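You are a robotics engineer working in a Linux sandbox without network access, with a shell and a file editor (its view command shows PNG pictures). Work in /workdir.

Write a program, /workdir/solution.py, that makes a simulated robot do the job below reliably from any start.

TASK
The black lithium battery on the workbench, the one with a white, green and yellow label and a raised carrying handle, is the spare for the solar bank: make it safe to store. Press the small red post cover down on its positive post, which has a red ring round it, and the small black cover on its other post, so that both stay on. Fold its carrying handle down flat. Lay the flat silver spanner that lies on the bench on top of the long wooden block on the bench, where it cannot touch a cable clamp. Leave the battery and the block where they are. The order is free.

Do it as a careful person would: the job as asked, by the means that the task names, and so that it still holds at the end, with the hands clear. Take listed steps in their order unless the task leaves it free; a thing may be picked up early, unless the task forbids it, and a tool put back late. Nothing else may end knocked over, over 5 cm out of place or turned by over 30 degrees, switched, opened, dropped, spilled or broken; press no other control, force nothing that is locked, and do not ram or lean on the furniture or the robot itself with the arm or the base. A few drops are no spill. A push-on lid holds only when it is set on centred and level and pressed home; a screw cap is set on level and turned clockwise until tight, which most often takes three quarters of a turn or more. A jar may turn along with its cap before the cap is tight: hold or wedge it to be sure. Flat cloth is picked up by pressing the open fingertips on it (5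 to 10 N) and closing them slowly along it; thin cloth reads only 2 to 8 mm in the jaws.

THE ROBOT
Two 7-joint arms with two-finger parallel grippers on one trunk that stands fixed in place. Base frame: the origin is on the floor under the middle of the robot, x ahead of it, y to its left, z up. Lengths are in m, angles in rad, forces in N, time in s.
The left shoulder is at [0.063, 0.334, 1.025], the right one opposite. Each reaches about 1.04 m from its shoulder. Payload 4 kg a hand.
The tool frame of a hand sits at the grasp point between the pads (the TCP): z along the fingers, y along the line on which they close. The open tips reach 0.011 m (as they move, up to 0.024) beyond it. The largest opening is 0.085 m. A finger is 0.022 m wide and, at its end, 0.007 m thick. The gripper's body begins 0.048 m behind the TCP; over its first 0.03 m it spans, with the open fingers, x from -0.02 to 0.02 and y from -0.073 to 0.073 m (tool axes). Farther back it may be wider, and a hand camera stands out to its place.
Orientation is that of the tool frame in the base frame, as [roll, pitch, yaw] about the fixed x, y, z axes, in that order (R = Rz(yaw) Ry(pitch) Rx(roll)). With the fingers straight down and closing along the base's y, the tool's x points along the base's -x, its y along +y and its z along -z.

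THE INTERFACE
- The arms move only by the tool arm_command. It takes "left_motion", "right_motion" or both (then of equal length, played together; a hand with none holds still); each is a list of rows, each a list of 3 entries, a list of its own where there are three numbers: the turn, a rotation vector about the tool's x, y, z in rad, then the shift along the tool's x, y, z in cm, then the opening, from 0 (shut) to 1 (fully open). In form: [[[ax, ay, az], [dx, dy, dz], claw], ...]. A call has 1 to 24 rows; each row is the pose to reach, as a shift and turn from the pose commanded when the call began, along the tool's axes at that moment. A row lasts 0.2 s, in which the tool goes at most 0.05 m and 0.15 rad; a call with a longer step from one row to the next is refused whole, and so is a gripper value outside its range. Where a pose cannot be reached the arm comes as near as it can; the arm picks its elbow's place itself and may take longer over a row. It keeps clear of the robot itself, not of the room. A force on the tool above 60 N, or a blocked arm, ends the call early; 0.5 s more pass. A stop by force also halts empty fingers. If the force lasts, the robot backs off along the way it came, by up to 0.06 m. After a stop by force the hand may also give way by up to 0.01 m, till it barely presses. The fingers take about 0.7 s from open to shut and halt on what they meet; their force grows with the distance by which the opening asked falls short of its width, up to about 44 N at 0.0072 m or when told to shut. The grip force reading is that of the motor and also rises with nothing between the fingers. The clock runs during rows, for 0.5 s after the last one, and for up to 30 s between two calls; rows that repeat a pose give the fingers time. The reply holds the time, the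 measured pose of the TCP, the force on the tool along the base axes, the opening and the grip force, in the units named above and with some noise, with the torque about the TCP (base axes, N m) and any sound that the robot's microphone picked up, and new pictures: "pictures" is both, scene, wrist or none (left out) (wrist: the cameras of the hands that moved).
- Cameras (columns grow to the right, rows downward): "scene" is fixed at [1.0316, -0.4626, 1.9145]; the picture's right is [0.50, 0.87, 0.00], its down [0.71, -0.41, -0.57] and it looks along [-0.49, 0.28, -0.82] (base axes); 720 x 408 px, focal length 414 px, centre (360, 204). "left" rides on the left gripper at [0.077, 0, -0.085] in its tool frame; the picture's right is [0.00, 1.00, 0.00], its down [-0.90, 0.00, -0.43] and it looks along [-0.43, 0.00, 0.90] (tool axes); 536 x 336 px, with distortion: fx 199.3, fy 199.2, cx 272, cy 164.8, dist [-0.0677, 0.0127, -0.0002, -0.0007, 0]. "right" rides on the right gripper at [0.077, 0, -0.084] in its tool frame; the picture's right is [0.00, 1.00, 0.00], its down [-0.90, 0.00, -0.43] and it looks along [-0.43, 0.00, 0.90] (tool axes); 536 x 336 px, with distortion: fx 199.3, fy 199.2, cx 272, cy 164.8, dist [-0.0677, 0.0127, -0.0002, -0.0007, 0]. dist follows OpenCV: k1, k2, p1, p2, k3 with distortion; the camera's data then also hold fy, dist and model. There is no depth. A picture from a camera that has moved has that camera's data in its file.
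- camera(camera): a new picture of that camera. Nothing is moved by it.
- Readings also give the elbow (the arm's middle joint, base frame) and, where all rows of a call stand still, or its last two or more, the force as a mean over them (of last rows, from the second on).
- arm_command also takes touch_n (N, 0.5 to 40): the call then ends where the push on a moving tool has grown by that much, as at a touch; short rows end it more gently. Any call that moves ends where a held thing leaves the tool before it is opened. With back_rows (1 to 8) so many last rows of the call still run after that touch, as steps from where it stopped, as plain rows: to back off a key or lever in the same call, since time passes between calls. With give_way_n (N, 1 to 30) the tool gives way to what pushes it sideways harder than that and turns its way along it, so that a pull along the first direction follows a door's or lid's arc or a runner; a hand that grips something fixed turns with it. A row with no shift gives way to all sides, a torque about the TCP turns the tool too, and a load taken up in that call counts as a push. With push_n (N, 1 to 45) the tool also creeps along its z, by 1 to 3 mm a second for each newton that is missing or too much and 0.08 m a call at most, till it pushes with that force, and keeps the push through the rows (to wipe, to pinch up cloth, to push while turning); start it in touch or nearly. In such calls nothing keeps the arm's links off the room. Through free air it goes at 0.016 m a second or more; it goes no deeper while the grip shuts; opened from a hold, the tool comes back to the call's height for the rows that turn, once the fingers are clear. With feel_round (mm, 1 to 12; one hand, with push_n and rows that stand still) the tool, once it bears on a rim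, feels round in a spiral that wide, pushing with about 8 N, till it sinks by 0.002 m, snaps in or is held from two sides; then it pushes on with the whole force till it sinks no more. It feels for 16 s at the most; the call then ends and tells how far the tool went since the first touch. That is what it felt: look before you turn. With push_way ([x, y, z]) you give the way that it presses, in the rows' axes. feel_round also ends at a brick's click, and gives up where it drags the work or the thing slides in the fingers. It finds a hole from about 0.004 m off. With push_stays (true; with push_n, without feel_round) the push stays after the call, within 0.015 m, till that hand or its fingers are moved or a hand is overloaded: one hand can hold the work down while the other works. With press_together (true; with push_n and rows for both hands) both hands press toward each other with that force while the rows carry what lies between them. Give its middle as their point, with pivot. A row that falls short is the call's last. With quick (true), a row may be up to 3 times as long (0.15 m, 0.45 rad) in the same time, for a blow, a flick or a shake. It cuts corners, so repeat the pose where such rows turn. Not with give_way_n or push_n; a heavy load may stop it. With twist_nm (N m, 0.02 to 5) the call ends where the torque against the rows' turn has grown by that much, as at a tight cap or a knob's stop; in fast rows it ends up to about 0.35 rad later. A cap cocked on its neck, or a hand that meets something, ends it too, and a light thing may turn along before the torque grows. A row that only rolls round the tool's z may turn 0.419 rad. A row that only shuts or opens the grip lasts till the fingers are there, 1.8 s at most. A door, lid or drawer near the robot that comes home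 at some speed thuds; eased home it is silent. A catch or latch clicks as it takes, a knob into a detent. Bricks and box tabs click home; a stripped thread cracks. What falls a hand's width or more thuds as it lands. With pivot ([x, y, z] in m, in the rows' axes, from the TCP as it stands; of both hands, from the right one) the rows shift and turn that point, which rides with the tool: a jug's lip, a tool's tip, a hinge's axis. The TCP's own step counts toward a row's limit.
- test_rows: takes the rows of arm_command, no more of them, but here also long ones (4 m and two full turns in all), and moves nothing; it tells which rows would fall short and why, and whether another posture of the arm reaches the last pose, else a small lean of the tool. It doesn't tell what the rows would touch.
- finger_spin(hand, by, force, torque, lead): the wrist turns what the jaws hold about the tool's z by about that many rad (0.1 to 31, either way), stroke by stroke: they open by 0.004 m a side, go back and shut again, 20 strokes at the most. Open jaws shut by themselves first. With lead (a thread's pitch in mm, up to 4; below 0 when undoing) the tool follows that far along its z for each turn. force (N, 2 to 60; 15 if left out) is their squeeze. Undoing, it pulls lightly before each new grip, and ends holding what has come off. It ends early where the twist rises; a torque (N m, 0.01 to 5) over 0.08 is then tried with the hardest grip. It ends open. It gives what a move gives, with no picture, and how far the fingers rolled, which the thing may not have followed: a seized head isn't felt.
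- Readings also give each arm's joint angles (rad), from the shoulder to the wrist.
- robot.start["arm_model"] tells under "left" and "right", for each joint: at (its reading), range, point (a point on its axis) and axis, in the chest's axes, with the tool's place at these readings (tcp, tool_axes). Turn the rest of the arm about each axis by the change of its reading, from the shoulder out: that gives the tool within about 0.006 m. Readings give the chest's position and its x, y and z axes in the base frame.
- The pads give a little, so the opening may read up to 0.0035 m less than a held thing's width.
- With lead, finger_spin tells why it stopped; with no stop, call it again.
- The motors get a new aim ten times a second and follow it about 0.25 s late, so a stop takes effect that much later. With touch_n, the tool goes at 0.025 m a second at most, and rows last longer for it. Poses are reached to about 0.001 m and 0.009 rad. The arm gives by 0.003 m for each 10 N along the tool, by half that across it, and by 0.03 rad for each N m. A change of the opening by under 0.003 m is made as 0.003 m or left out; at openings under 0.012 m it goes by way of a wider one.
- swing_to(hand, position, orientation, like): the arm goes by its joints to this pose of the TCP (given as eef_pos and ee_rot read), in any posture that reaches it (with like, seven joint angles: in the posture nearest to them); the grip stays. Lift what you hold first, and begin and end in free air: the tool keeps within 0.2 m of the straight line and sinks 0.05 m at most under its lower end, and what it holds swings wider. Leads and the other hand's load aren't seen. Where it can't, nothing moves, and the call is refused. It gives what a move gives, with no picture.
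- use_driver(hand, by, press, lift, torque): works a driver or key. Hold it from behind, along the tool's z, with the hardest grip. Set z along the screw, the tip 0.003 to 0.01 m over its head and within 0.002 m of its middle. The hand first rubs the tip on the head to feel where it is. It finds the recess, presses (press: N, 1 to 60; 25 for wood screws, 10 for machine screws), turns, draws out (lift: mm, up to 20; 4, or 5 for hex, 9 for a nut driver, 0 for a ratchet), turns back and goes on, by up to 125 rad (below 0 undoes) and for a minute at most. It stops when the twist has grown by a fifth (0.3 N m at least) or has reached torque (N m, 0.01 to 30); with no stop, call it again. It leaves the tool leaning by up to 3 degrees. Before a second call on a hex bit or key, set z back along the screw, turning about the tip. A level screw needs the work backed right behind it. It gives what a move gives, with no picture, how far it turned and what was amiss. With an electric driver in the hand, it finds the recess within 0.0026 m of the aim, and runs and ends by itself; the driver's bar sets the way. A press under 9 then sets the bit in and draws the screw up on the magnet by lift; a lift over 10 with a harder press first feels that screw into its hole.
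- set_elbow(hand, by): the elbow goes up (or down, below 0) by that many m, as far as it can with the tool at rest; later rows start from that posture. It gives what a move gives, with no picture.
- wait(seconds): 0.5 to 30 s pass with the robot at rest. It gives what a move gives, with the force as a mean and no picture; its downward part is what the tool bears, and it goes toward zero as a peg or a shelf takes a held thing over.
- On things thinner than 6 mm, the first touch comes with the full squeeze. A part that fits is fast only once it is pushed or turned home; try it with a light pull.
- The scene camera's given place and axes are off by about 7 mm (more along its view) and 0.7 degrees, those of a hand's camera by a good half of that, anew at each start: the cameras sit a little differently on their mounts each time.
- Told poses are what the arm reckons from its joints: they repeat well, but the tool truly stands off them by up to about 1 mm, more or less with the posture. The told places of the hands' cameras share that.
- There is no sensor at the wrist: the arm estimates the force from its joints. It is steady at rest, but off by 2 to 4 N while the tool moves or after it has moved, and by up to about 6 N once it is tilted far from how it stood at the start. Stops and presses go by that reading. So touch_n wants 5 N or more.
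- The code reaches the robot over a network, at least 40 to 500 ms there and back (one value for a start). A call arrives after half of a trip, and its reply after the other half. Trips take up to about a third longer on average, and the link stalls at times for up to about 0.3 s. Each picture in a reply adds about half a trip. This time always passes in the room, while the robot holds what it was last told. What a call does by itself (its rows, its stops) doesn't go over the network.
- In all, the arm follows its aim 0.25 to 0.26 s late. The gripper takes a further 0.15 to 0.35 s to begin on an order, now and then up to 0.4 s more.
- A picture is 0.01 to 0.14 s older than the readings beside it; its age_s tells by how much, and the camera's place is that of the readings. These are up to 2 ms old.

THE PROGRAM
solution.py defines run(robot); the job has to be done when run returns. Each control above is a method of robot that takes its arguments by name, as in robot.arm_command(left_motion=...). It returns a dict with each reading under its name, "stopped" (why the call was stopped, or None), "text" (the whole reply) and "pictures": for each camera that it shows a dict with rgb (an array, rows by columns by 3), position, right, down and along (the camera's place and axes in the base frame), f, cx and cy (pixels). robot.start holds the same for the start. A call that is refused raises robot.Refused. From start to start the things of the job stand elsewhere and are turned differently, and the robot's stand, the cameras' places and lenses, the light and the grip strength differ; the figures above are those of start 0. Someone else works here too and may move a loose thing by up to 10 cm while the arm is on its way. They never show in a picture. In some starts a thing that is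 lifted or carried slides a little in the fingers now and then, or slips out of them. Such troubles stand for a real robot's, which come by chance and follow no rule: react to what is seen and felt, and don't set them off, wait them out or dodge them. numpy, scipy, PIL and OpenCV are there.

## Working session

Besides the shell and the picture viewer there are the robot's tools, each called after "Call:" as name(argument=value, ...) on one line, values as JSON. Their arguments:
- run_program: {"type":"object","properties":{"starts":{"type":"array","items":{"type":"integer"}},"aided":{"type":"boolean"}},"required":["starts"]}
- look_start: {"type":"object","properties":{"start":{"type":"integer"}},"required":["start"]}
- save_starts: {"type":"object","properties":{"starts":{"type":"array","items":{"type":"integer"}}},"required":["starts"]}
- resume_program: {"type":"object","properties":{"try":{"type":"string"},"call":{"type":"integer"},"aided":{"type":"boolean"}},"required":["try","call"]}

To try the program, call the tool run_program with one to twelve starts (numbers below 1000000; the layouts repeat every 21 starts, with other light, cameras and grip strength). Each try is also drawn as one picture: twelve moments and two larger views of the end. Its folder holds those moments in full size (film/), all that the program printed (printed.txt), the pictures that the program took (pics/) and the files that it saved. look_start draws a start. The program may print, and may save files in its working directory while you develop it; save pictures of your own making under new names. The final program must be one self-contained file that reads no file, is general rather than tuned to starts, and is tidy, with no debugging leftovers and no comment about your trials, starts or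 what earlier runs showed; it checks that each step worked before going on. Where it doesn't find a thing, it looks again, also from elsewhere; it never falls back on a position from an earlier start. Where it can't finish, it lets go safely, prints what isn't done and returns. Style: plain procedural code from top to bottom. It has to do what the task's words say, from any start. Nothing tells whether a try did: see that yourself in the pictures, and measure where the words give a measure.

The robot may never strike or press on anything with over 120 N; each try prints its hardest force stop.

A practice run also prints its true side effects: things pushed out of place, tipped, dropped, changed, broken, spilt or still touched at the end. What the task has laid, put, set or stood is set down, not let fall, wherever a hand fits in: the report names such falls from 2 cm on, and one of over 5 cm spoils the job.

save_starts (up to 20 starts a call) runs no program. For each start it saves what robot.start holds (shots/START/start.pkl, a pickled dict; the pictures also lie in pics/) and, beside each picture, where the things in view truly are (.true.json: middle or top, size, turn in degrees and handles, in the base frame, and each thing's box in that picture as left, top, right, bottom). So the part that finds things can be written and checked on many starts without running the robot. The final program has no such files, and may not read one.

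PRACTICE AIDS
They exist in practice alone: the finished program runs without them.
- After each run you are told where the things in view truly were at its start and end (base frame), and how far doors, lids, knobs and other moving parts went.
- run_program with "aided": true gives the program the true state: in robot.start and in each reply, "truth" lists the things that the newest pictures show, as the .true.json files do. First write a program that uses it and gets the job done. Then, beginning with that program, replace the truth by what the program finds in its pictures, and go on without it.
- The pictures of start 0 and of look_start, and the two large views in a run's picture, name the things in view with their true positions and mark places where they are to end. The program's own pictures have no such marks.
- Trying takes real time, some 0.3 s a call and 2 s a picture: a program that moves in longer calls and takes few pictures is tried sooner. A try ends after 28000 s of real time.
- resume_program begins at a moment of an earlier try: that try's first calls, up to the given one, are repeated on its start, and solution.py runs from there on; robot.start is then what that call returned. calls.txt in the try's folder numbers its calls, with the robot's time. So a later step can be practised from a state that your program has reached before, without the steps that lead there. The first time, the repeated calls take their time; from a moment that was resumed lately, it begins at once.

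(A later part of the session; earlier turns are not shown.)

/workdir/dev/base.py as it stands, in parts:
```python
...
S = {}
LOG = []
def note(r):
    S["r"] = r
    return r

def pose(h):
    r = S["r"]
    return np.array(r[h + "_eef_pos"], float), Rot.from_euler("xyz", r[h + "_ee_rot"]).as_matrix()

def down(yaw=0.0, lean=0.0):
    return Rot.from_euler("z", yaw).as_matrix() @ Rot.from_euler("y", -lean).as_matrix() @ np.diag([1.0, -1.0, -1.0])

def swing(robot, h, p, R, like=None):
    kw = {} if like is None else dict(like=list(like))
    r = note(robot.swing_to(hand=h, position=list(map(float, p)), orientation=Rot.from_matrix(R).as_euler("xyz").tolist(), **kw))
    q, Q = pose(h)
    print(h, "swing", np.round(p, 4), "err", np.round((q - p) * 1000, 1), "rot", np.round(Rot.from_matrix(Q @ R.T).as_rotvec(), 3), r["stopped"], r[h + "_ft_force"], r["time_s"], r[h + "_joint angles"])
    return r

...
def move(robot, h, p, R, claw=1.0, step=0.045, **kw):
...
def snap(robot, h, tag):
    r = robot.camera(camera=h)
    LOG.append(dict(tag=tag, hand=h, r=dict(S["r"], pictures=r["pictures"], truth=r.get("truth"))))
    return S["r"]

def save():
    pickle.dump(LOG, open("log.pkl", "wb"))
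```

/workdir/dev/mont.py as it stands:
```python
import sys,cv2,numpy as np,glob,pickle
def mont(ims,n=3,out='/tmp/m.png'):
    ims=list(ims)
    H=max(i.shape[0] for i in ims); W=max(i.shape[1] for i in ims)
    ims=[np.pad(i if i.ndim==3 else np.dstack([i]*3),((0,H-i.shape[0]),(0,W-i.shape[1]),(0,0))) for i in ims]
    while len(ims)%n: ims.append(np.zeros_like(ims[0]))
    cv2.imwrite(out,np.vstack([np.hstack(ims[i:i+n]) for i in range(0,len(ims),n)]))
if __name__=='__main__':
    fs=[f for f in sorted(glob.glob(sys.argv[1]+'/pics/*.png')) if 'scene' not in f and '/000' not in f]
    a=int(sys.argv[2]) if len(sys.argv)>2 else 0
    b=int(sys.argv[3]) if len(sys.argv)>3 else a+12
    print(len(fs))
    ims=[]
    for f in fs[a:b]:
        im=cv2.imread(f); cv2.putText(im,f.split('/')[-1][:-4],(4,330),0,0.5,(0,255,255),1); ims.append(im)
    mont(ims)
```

View /tmp/m.png

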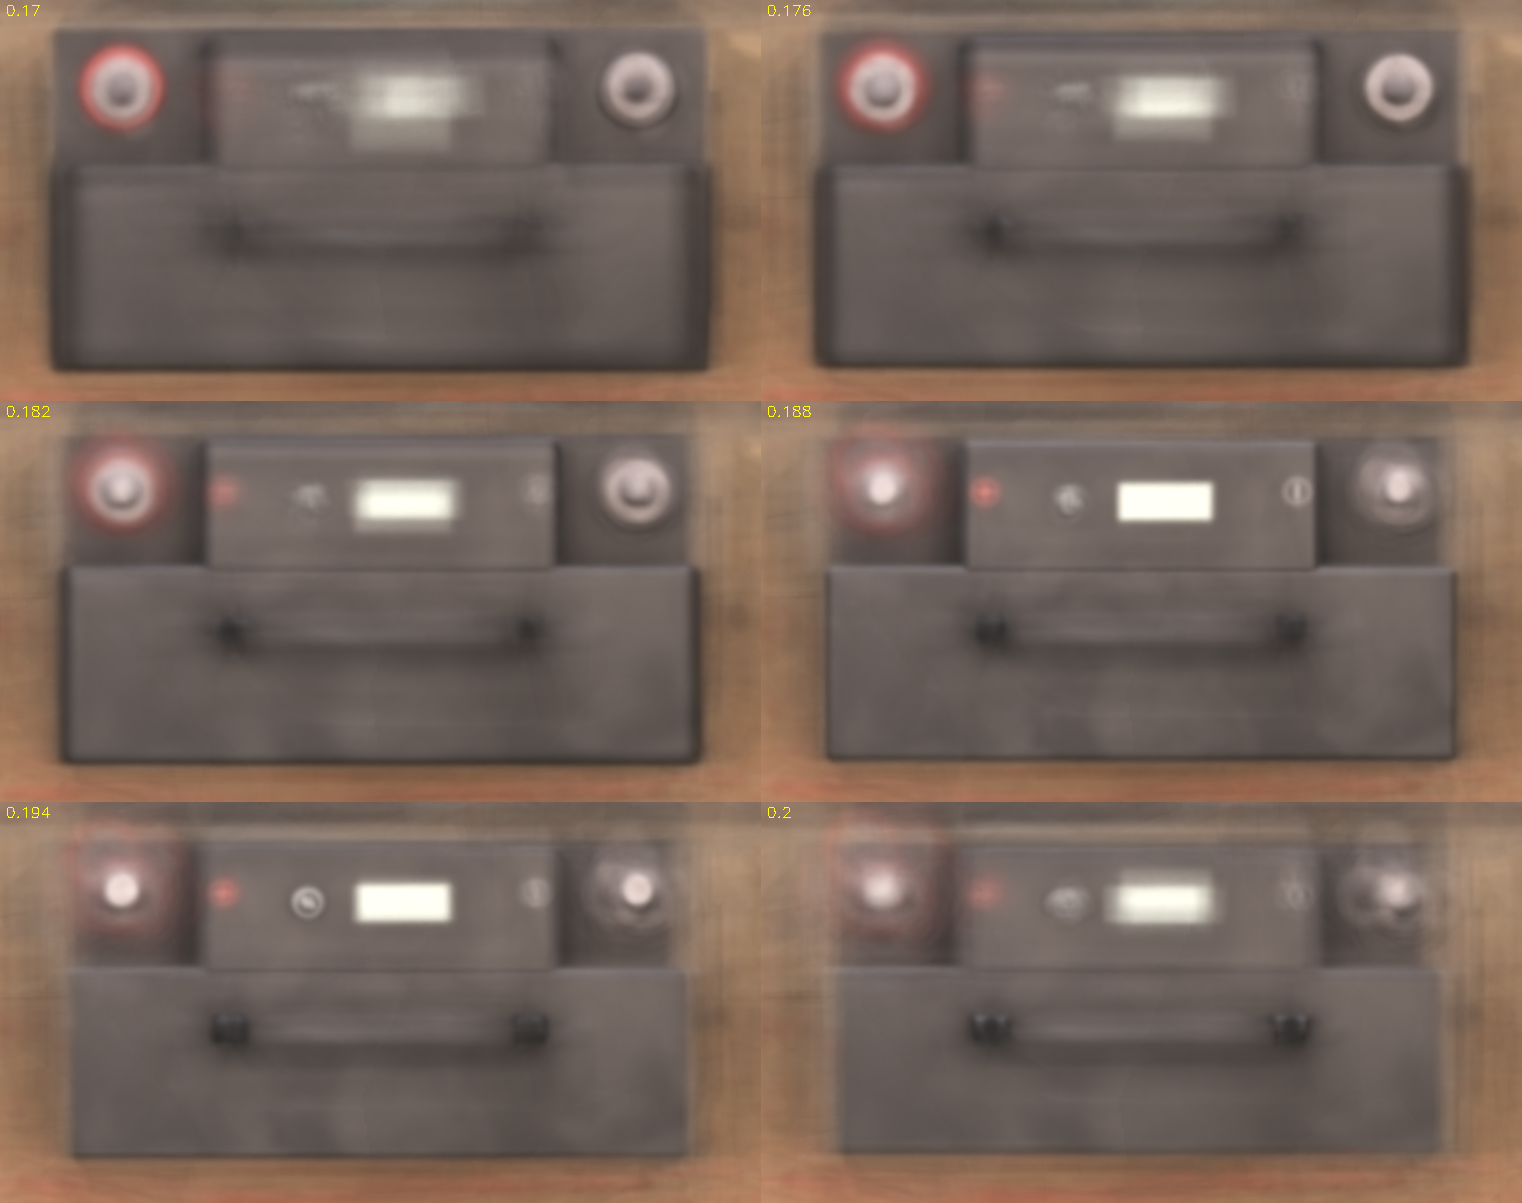

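```bash
cd /workdir; cat > dev/survey.py <<'EOF'

def survey(robot):
    note(robot.start)
    LOG.append(dict(tag="start", hand=None, r=dict(robot.start)))
    for h, s in (("left", 1), ("right", -1)):
        swing(robot, h, [0.48, s * 0.58, 1.20], down(0, 0.3), [-0.5, 0.2, 0, 1.0, 0, 1.8, 0])
    for h, s in (("left", 1), ("right", -1)):
        views = [([0.48, s * 0.58, 1.20], down(0, 0.3)),
                 ([0.54, s * 0.42, 1.16], down(s * np.pi / 2, 0.1)),
                 ([0.48, s * 0.32, 1.21], down(0, 0.3)),
                 ([0.46, s * 0.08, 1.22], down(0, 0.3)),
                 ([0.54, s * 0.35, 1.16], down(-s * np.pi / 2, 0.0))]
        for k, (p, R) in enumerate(views):
            if k:
                move(robot, h, p, R)
            snap(robot, h, f"{h}{k}")
        swing(robot, h, [0.40, s * 0.55, 1.21], down(0, 0.1), [-0.6, 0.2, 0, 1.0, 0, 1.8, 0.6])
    print("survey done")

def say(r, h):
    print("   ", h, r[h + "_eef_pos"], r[h + "_ft_force"], r[h + "_opening"], r[h + "_finger_force"], r["stopped"], [l for l in r["text"].split("\n") if not l.startswith(("left", "right", "chest", "time"))])
EOF
python3 - <<'EOF'
s=open('/workdir/dev/base.py').read()
import re
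s=re.sub(r'    print\(h, "move".*\n','    if S.get("loud"): print(h, np.round(p, 4), "err", np.round((q - p) * 1000, 1)); say(r, h)\n',s)
s=re.sub(r'    print\(h, "swing".*\n','',s)
open('/workdir/dev/base.py','w').write(s)
EOF
cat dev/base.py dev/survey.py > solution.py; cat >> solution.py <<'EOF'

def run(robot):
    survey(robot)
    S["loud"] = 1
    T = {t["name"]: t for t in robot.start["truth"]}
    b = T["lithium battery"]
    yaw = np.radians(b["yaw"])
    B = lambda x, y, z: np.array([b["centre"][0], b["centre"][1], 0.82]) + Rot.from_euler("z", yaw).apply([x, y, z])
    h = "left"
    R = down(yaw + np.pi)
    move(robot, h, B(0.02, 0, 0.32), R, 0.0)
    snap(robot, h, "handle0")
    move(robot, h, B(0.02, 0, 0.226 + 0.024), R, 0.0, step=0.02)
    move(robot, h, B(-0.02, 0, 0.226 + 0.024), R, 0.0, step=0.005)
    snap(robot, h, "handle1")
    print([t for t in LOG[-1]["r"]["truth"] if "handle" in t["name"]])
    move(robot, h, B(-0.062, 0, 0.226 + 0.024), R, 0.0, step=0.005)
    snap(robot, h, "handle2")
    print([t.get("now") for t in LOG[-1]["r"]["truth"] if "handle" in t["name"]])
    move(robot, h, B(-0.062, 0, 0.195 + 0.024), R, 0.0, step=0.003, touch_n=8)
    move(robot, h, B(-0.03, 0, 0.32), R, 1.0)
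    snap(robot, h, "handle3")
    print([t.get("now") for t in LOG[-1]["r"]["truth"] if "handle" in t["name"]])
    move(robot, h, [0.40, 0.55, 1.21], down(0, 0.1))
    for h, c, post, cy in (("right", [0.54, -0.12], B(0.056, 0.129, 0.193), -np.pi / 2), ("left", [0.53, 0.45], B(0.056, -0.129, 0.193), np.pi / 2)):
        R = down(cy)
        move(robot, h, [*c, 1.08], R, 0.6)
        snap(robot, h, "cover0")
        move(robot, h, [*c, 0.93], R, 0.6)
        snap(robot, h, "cover1")
        move(robot, h, [*c, 0.875], R, 0.6)
        snap(robot, h, "cover2")
        move(robot, h, [*c, 0.846], R, 0.6, step=0.01)
        move(robot, h, [*c, 0.846], R, 0.0)
        snap(robot, h, "cover3")
        move(robot, h, [*c, 1.08], R, 0.0)
        R = down(0)
        move(robot, h, post + [-0.03, 0, 0.07], R, 0.0)
        snap(robot, h, "post0")
        move(robot, h, post + [-0.035, 0, 0.04], R, 0.0)
        snap(robot, h, "post1")
        move(robot, h, post + [0, 0, 0.033], R, 0.0)
        move(robot, h, post + [0, 0, 0.033], R, 0.0)
        snap(robot, h, "post2")
        print([t for t in LOG[-1]["r"]["truth"] if "cover" in t["name"]])
        for k in range(10):
            r = note(robot.arm_command(**{h + "_motion": [[[0, 0, 0], [0, 0, 0.2], 0], [[0, 0, 0], [0, 0, 0.4], 0], [[0, 0, 0], [0, 0, 0.4], 0], [[0, 0, 0], [0, 0, 0.4], 0]]}))
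            say(r, h)
            if r[h + "_ft_force"][2] > 30: break
        snap(robot, h, "post3")
        print([t for t in LOG[-1]["r"]["truth"] if "cover" in t["name"]])
        r = note(robot.arm_command(**{h + "_motion": [[[0, 0, 0], [0, 0, -0.8], 0]] * 2 + [[[0, 0, 0], [0, 0, -0.8], 0.45]] * 4}))
        say(r, h)
        move(robot, h, post + [0, 0, 0.06], R, 0.45, step=0.01)
        snap(robot, h, "post4")
        print([t for t in LOG[-1]["r"]["truth"] if "cover" in t["name"]])
        move(robot, h, [0.40, 0.55 * np.sign(cy), 1.21], down(0, 0.1))
    h = "right"
    s = T["spanner"]; k = T["long wood block"]
    wrap = lambda a: (a + np.pi / 2) % np.pi - np.pi / 2
    R = down(wrap(np.radians(s["yaw"])))
    c = s["centre"][:2]
    move(robot, h, [*c, 1.0], R, 0.5)
    snap(robot, h, "sp0")
    move(robot, h, [*c, 0.90], R, 0.4)
    snap(robot, h, "sp1")
    move(robot, h, [*c, 0.855], R, 0.4)
    move(robot, h, [*c, 0.83], R, 0.4, step=0.003, touch_n=6)
    p = pose(h)[0]
    move(robot, h, p + [0, 0, 0.004], R, 0.4)
    move(robot, h, pose(h)[0], R, 0.0)
    snap(robot, h, "sp2")
    move(robot, h, [*c, 0.95], R, 0.0, step=0.02)
    snap(robot, h, "sp3")
    R = down(wrap(np.radians(k["yaw"])))
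    c = k["centre"][:2]
    move(robot, h, [*c, 0.95], R, 0.0, step=0.02)
    snap(robot, h, "sp4")
    move(robot, h, [*c, 0.895], R, 0.0, step=0.02)
    move(robot, h, [*c, 0.87], R, 0.0, step=0.003, touch_n=6)
    move(robot, h, pose(h)[0], R, 0.35)
    move(robot, h, [*c, 1.0], R, 0.35, step=0.02)
    snap(robot, h, "sp5")
    save()
EOF
```

```text
(no output)
```

Call:
run_program(starts=[29], aided=true)

```text
start 29: the program ran to its end; ended at 165 s after 115 calls; force stops 0; side effects: none; picture: runs/008_start29/film.png
truly, at the start (base frame, m): lithium battery middle [0.507, 0.137, 0.917], turned -176.0 degrees; handle of battery zero four two one middle [0.519, 0.138, 1.056], turned to 90.0 degrees (shut 0.0, open 92.0); spanner middle [0.591, -0.311, 0.823], turned 108.0 degrees; long wood block middle [0.454, -0.507, 0.839], turned 67.0 degrees; gauge button of battery zero four two one middle [0.46, 0.097, 1.012], slid to -0.0 (shut 0.0, open 0.002); red post cover middle [0.54, -0.12, 0.832], turned -90.0 degrees
truly, at the end (base frame, m): lithium battery middle [0.507, 0.137, 0.917], turned -176.0 degrees; handle of battery zero four two one middle [0.559, 0.141, 1.016], turned to -0.0 degrees (shut 0.0, open 92.0); spanner middle [0.454, -0.507, 0.861], turned -113.0 degrees; long wood block middle [0.454, -0.507, 0.839], turned 67.0 degrees; black post cover middle [0.441, 0.261, 1.008], turned 180.0 degrees; black inverter clamp middle [0.69, -0.229, 0.827], turned -90.0 degrees; right bench drawer middle [0.591, -0.237, 0.701], slid to 0.0 (shut 0.0, open 0.36); black inverter lead middle [0.842, -0.411, 0.826]
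truly, parts that move: handle of battery zero four two one turns from 0 (shut) to 92 (open) degrees: 90 at the start, -0 to 90 on the way, -0 at the end; gauge button of battery zero four two one slides from 0 (shut) to 2 (open) mm: -0 at the start, -0 to -0 on the way, -0 at the end; multimeter dial turns from -50 (shut) to 50 (open) degrees: 0 at the start, 0 to 0 on the way, 0 at the end; wing nut of the left red link clamp turns from 0 (shut) to 180 (open) degrees: 0 at the start, 0 to 0 on the way, 0 at the end; wing nut of the left black link clamp turns from 0 (shut) to 180 (open) degrees: 0 at the start, 0 to 0 on the way, 0 at the end; wing nut of the black inverter clamp turns from 0 (shut) to 180 (open) degrees: 0 at the start, 0 to 0 on the way, 0 at the end; wing nut of the right red link clamp turns from 0 (shut) to 180 (open) degrees: -0 at the start, -0 to -0 on the way, -0 at the end; wing nut of the right black link clamp turns from 0 (shut) to 180 (open) degrees: -0 at the start, -0 to -0 on the way, -0 at the end
'black post cover', 'centre': [0.441, 0.261, 1.008], 'size': [0.026, 0.026, 0.024], 'yaw': 180.0, 'tilt': 0, 'foot_top_z': [0.996, 1.02]}, {'name': 'red post cover', 'centre': [0.461, 0.004, 1.008], 'size': [0.026, 0.026, 0.024], 'yaw': -4.0, 'tilt': 0, 'foot_top_z': [0.996, 1.02]}]
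left [0.4  0.55 1.21] err [-1.5  0.6  1. ]
    left [0.3985, 0.5506, 1.211] [-2.7, -0.3, 0.0] 0.0853 0.0 None []
right [ 0.591 -0.311  1.   ] err [ 0.2 -1.5  1.4]
    right [0.5912, -0.3125, 1.0014] [0.9, 0.8, -0.5] 0.0418 0.1 None []
right [ 0.591 -0.311  0.9  ] err [-0.4 -0.2 -0.3]
    right [0.5906, -0.3112, 0.8997] [1.5, 0.0, -0.9] 0.0341 0.0 None []
right [ 0.591 -0.311  0.855] err [0.3 0.  0.1]
    right [0.5913, -0.311, 0.8551] [0.9, -0.5, -0.7] 0.0341 0.0 None []
right [ 0.591 -0.311  0.83 ] err [ 0.7  0.2 13.6]
    right [0.5917, -0.3108, 0.8436] [-0.3, -0.8, 0.9] 0.0341 0.0 stopped in row 7 (right hand): the force on the tool changed by as much as was asked; the commanded pose now lies on the row's line, as far along as the tool got ["stopped in row 7 (right hand): the force on the tool changed by as much as was asked; the commanded pose now lies on the row's line, as far along as the tool got"]
right [ 0.5917 -0.3108  0.8476] err [ 0.1  0.1 -0.6]
    right [0.5918, -0.3107, 0.847] [0.1, -0.8, 0.5] 0.0341 0.0 None []
right [ 0.5918 -0.3107  0.847 ] err [-0.3  0.2 -1.1]
    right [0.5915, -0.3105, 0.8459] [0.3, -0.6, 1.0] 0.0127 38.0 None []
right [ 0.591 -0.311  0.95 ] err [ 0.  -0.1  0.8]
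    right [0.591, -0.3111, 0.9508] [0.3, -0.1, -1.7] 0.0127 37.8 None []
right [ 0.454 -0.507  0.95 ] err [-0.5  0.4  0. ]
    right [0.4535, -0.5066, 0.95] [1.6, -0.6, -1.9] 0.0127 37.5 None []
right [ 0.454 -0.507  0.895] err [0.3 0.2 0. ]
    right [0.4543, -0.5068, 0.895] [0.0, -0.5, -1.1] 0.0127 38.2 None []
right [ 0.454 -0.507  0.87 ] err [-0.4 -0.2 13.8]
    right [0.4536, -0.5072, 0.8838] [0.8, -0.5, 0.0] 0.0127 37.8 stopped in row 7 (right hand): the force on the tool changed by as much as was asked; the commanded pose now lies on the row's line, as far along as the tool got ["stopped in row 7 (right hand): the force on the tool changed by as much as was asked; the commanded pose now lies on the row's line, as far along as the tool got"]
right [ 0.4536 -0.5072  0.8838] err [0. 0. 0.]
    right [0.4536, -0.5072, 0.8838] [1.0, -0.6, -0.3] 0.0301 0.0 None []
right [ 0.454 -0.507  1.   ] err [0.3 0.5 0.1]
    right [0.4543, -0.5065, 1.0001] [0.2, 0.3, -0.2] 0.0301 0.1 None []
```

```bash
cd /workdir; cut -c1-230 runs/008_start29/printed.txt | grep -v "^left \[\|^right \[" | sed "s/'size': \[0.026, 0.026, 0.024\], //g; s/post cover//g" | head -90; python3 dev/mont.py runs/008_start29 10 22
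```

```text
survey done
    left [0.4879, 0.1375, 1.1405] [0.5, 0.8, -0.1] 0.0 29.7 None []
    left [0.4873, 0.1344, 1.0699] [-1.4, 1.1, 0.4] 0.0 29.5 None []
    left [0.5267, 0.139, 1.0693] [-0.6, 0.1, -0.4] 0.0 30.4 None []
[{'name': 'handle of battery zero four two one', 'centre': [0.538, 0.139, 1.052], 'handles': [[0.544, 0.14, 1.062]], 'moves': 'turns', 'axis': [0.08, -1.0, 0.0], 'pivot': [0.519, 0.138, 1.016], 'now': 61.5, 'shut_open': [0.0, 92.0
    left [0.5687, 0.1409, 1.0697] [-0.6, 1.3, -2.9] 0.0 29.3 None []
[25.0]
    left [0.5689, 0.1416, 1.0461] [-0.1, 0.9, -0.6] 0.0 28.0 stopped in row 11 (left hand): the force on the tool changed by as much as was asked; the commanded pose now lies on the row's line, as far along as the tool got ["stopp
    left [0.5368, 0.1381, 1.1397] [-0.9, 0.6, 0.2] 0.0853 0.0 None []
[-0.0]
    left [0.4003, 0.551, 1.2089] [-1.7, 1.8, -0.4] 0.0853 0.0 None []
    right [0.5401, -0.1198, 1.0801] [0.4, 0.9, 0.4] 0.0512 0.1 None []
    right [0.5405, -0.1195, 0.9298] [1.0, -1.3, -0.4] 0.0512 0.0 None []
    right [0.5397, -0.1208, 0.875] [-0.1, -0.8, -0.8] 0.0512 0.0 None []
    right [0.5394, -0.1203, 0.8456] [0.2, -0.3, -0.9] 0.0512 0.1 None []
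    right [0.541, -0.1195, 0.8458] [1.0, -0.3, 0.0] 0.0257 37.6 None []
    right [0.5401, -0.1205, 1.0811] [1.6, -0.3, -1.1] 0.0257 37.7 None []
    right [0.4291, 0.0044, 1.0825] [0.6, -1.0, -0.1] 0.0257 37.6 None []
    right [0.4255, 0.0042, 1.0543] [-1.1, -0.2, -0.6] 0.0257 37.6 None []
    right [0.4609, 0.0042, 1.0448] [0.2, 0.5, -1.1] 0.0257 37.8 None []
    right [0.4597, 0.0046, 1.0474] [0.2, -0.4, -1.1] 0.0257 37.7 None []
[{'name': 'red ', 'centre': [0.46, 0.005, 1.034], 'yaw': 0.0, 'tilt': 1, 'foot_top_z': [1.021, 1.046]}, {'name': 'black ', 'centre': [0.53, 0.45, 0.832], 'size': [0.026, 0.026, 0.
    right [0.4597, 0.0049, 1.0426] [0.4, -1.2, -0.3] 0.0257 37.4 None []
    right [0.4597, 0.0048, 1.0395] [0.3, -1.2, 0.9] 0.0257 37.6 None []
    right [0.4596, 0.0048, 1.0395] [-0.4, -1.7, 6.3] 0.0257 38.0 None []
    right [0.4595, 0.0048, 1.0394] [-1.0, -2.3, 12.0] 0.0257 37.9 None []
    right [0.4595, 0.0049, 1.0383] [-1.9, -2.9, 17.1] 0.0257 38.4 None []
    right [0.4605, 0.0038, 1.0222] [2.9, -1.4, -1.8] 0.0257 37.7 None []
    right [0.4606, 0.0037, 1.0215] [2.0, -1.7, 3.3] 0.0257 37.5 None []
    right [0.4604, 0.0041, 1.0208] [1.4, -2.6, 8.2] 0.0257 37.6 None []
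    right [0.4601, 0.0039, 1.0197] [0.3, -3.9, 12.7] 0.0257 38.1 None ['heard: snap']
    right [0.4601, 0.004, 1.0196] [0.4, -4.0, 18.9] 0.0257 38.4 None []
[{'name': 'red ', 'centre': [0.461, 0.004, 1.008], 'yaw': -4.0, 'tilt': 3, 'foot_top_z': [0.995, 1.021]}, {'name': 'black ', 'centre': [0.53, 0.45, 0.832], 'size': [0.026, 0.026, 
    right [0.4592, 0.0045, 1.0147] [1.4, 0.0, -1.4] 0.0387 0.0 None []
    right [0.4601, 0.0041, 1.0732] [2.0, 0.4, -0.9] 0.0387 0.0 None []
[{'name': 'red ', 'centre': [0.461, 0.004, 1.008], 'yaw': -4.0, 'tilt': 0, 'foot_top_z': [0.996, 1.02]}, {'name': 'black ', 'centre': [0.53, 0.45, 0.832], 'size': [0.026, 0.026, 0
    right [0.4024, -0.5485, 1.21] [1.2, -0.1, -0.2] 0.0849 0.0 None []
    left [0.5306, 0.4502, 1.0803] [-2.3, 1.3, -0.9] 0.0512 0.0 None []
    left [0.5303, 0.4499, 0.9309] [-0.4, 0.1, 0.3] 0.0512 0.1 None []
    left [0.5294, 0.4499, 0.8742] [-1.2, 0.7, -0.6] 0.0512 0.1 None []
    left [0.5299, 0.4501, 0.8462] [-1.3, 0.0, 0.4] 0.0512 0.0 None []
    left [0.5302, 0.4498, 0.8457] [-1.2, -0.1, -0.1] 0.0257 38.0 None []
    left [0.5296, 0.4495, 1.0809] [0.8, 2.7, -1.0] 0.0257 38.0 None []
    left [0.4123, 0.2618, 1.0825] [-2.9, 1.4, -0.4] 0.0257 38.2 None []
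    left [0.4071, 0.2623, 1.0535] [-2.2, -0.1, -0.7] 0.0257 37.6 None []
    left [0.4419, 0.2614, 1.0451] [-2.5, 1.9, -0.6] 0.0257 37.9 None []
    left [0.4425, 0.2621, 1.0472] [-1.5, 1.1, -0.9] 0.0257 38.0 None []
[{'name': 'black ', 'centre': [0.443, 0.262, 1.034], 'yaw': 180.0, 'tilt': 0, 'foot_top_z': [1.021, 1.046]}, {'name': 'red ', 'centre': [0.461, 0.004, 1.008], 'size': [0.026, 0.02
    left [0.4422, 0.262, 1.0429] [-1.3, 1.4, -0.1] 0.0257 37.3 None []
    left [0.4425, 0.2622, 1.0392] [-1.5, 1.3, 0.5] 0.0257 37.5 None []
    left [0.4425, 0.2616, 1.0355] [-1.1, 1.5, 1.1] 0.0257 37.6 None []
    left [0.4424, 0.262, 1.0309] [-1.1, 1.5, 0.4] 0.0257 37.6 None []
    left [0.4426, 0.2617, 1.0268] [-1.6, 0.5, 0.5] 0.0257 38.4 None []
    left [0.4414, 0.2612, 1.0233] [-3.9, 0.3, 1.3] 0.0257 38.1 None []
    left [0.4416, 0.2613, 1.0224] [-6.6, 0.8, 9.4] 0.0257 37.6 None []
    left [0.4415, 0.2613, 1.0222] [-6.3, 0.9, 14.9] 0.0257 37.5 None []
    left [0.4408, 0.2611, 1.0213] [-8.8, 2.2, 20.4] 0.0257 37.5 None ['heard: snap']
    left [0.4413, 0.2609, 1.0194] [-9.4, 2.7, 25.4] 0.026 37.8 None []
[{'name': 'black ', 'centre': [0.441, 0.261, 1.008], 'yaw': 180.0, 'tilt': 0, 'foot_top_z': [0.996, 1.02]}, {'name': 'red ', 'centre': [0.461, 0.004, 1.008], 'size': [0.026, 0.026
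    left [0.4422, 0.2618, 1.015] [-1.3, 1.2, 1.5] 0.0387 0.0 None []
    left [0.4422, 0.2613, 1.0731] [-0.8, -1.0, -0.7] 0.0387 0.0 None []
[{'name': 'black ', 'centre': [0.441, 0.261, 1.008], 'yaw': 180.0, 'tilt': 0, 'foot_top_z': [0.996, 1.02]}, {'name': 'red ', 'centre': [0.461, 0.004, 1.008], 'size': [0.026, 0.026
    left [0.3985, 0.5506, 1.211] [-2.7, -0.3, 0.0] 0.0853 0.0 None []
    right [0.5912, -0.3125, 1.0014] [0.9, 0.8, -0.5] 0.0418 0.1 None []
    right [0.5906, -0.3112, 0.8997] [1.5, 0.0, -0.9] 0.0341 0.0 None []
    right [0.5913, -0.311, 0.8551] [0.9, -0.5, -0.7] 0.0341 0.0 None []
    right [0.5917, -0.3108, 0.8436] [-0.3, -0.8, 0.9] 0.0341 0.0 stopped in row 7 (right hand): the force on the tool changed by as much as was asked; the commanded pose now lies on the row's line, as far along as the tool got ["s
    right [0.5918, -0.3107, 0.847] [0.1, -0.8, 0.5] 0.0341 0.0 None []
    right [0.5915, -0.3105, 0.8459] [0.3, -0.6, 1.0] 0.0127 38.0 None []
    right [0.591, -0.3111, 0.9508] [0.3, -0.1, -1.7] 0.0127 37.8 None []
    right [0.4535, -0.5066, 0.95] [1.6, -0.6, -1.9] 0.0127 37.5 None []
    right [0.4543, -0.5068, 0.895] [0.0, -0.5, -1.1] 0.0127 38.2 None []
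    right [0.4536, -0.5072, 0.8838] [0.8, -0.5, 0.0] 0.0127 37.8 stopped in row 7 (right hand): the force on the tool changed by as much as was asked; the commanded pose now lies on the row's line, as far along as the tool got ["s
    right [0.4536, -0.5072, 0.8838] [1.0, -0.6, -0.3] 0.0301 0.0 None []
    right [0.4543, -0.5065, 1.0001] [0.2, 0.3, -0.2] 0.0301 0.1 None []
38
```

View /tmp/m.png

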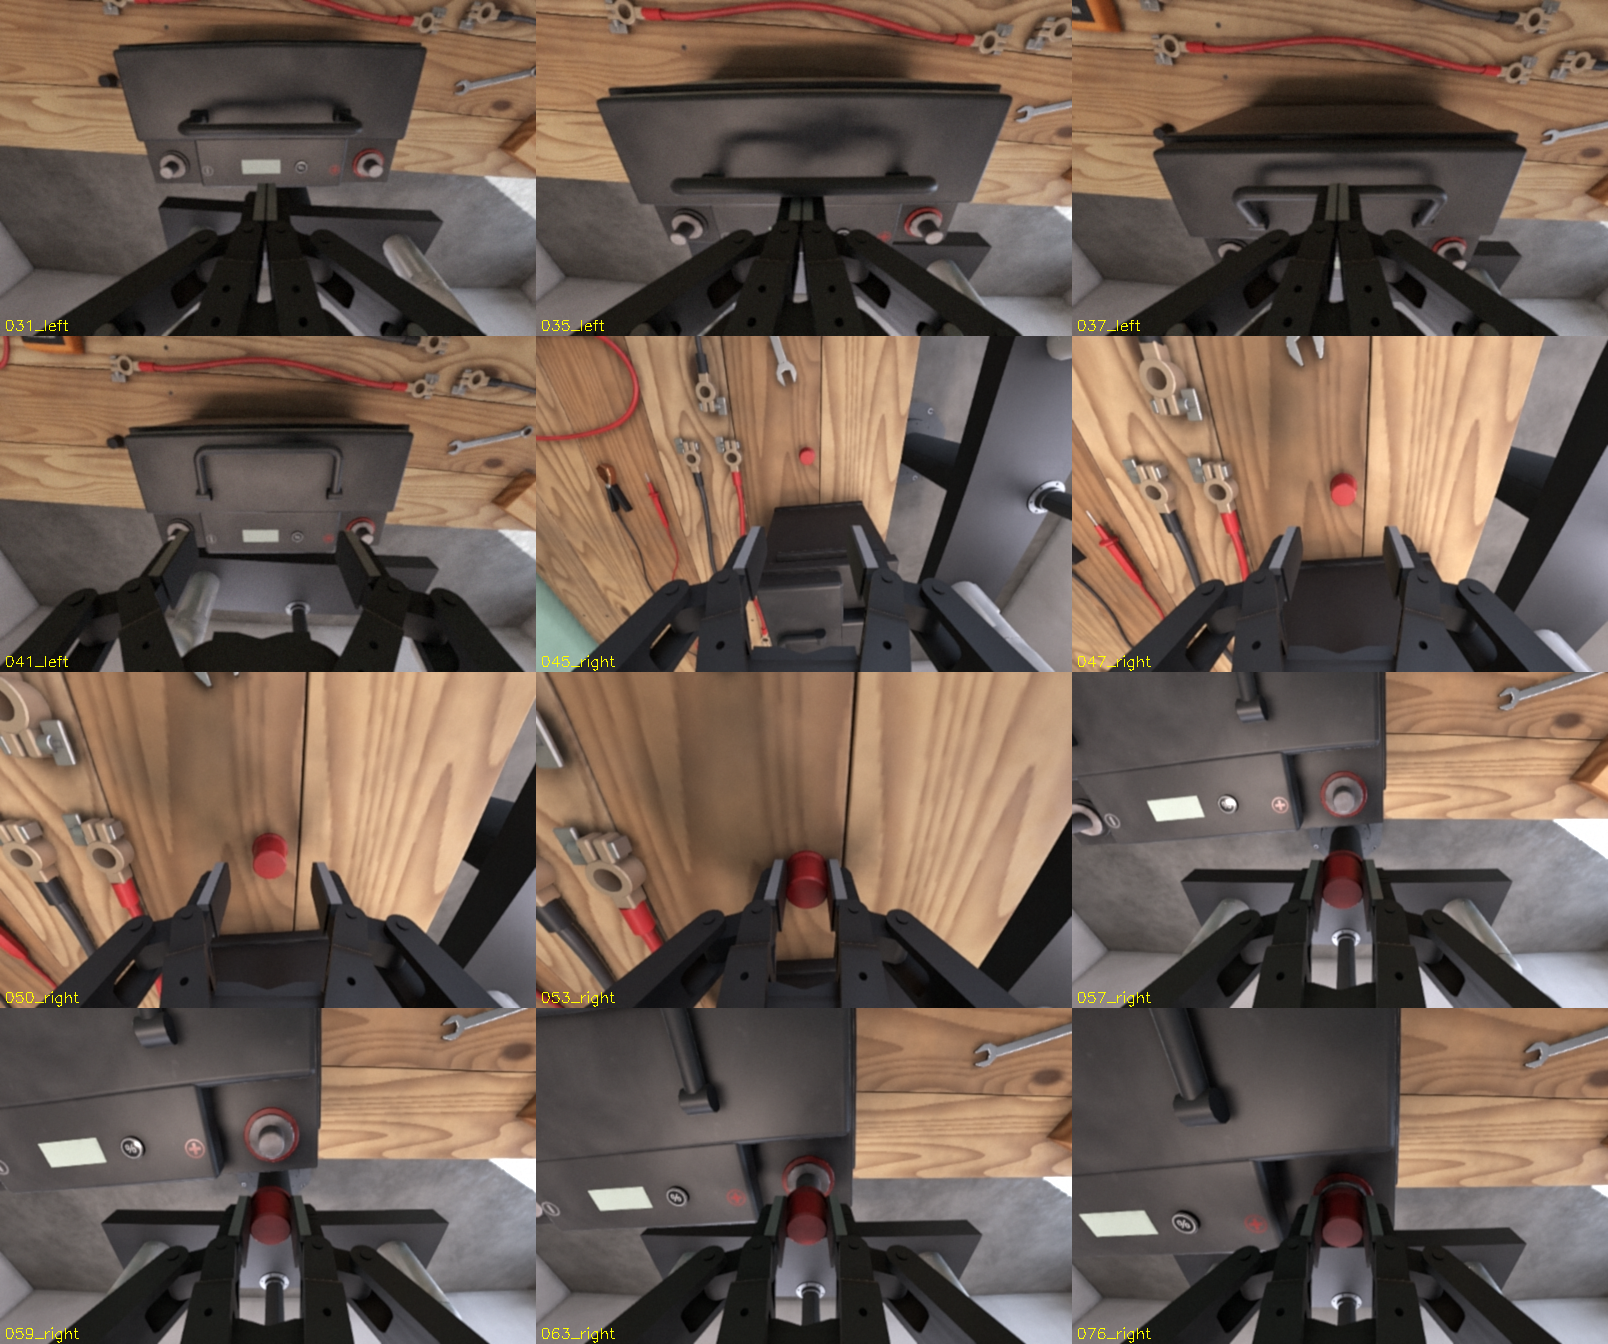

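```bash
cd /workdir; python3 dev/mont.py runs/008_start29 22 37
```

```text
38
```

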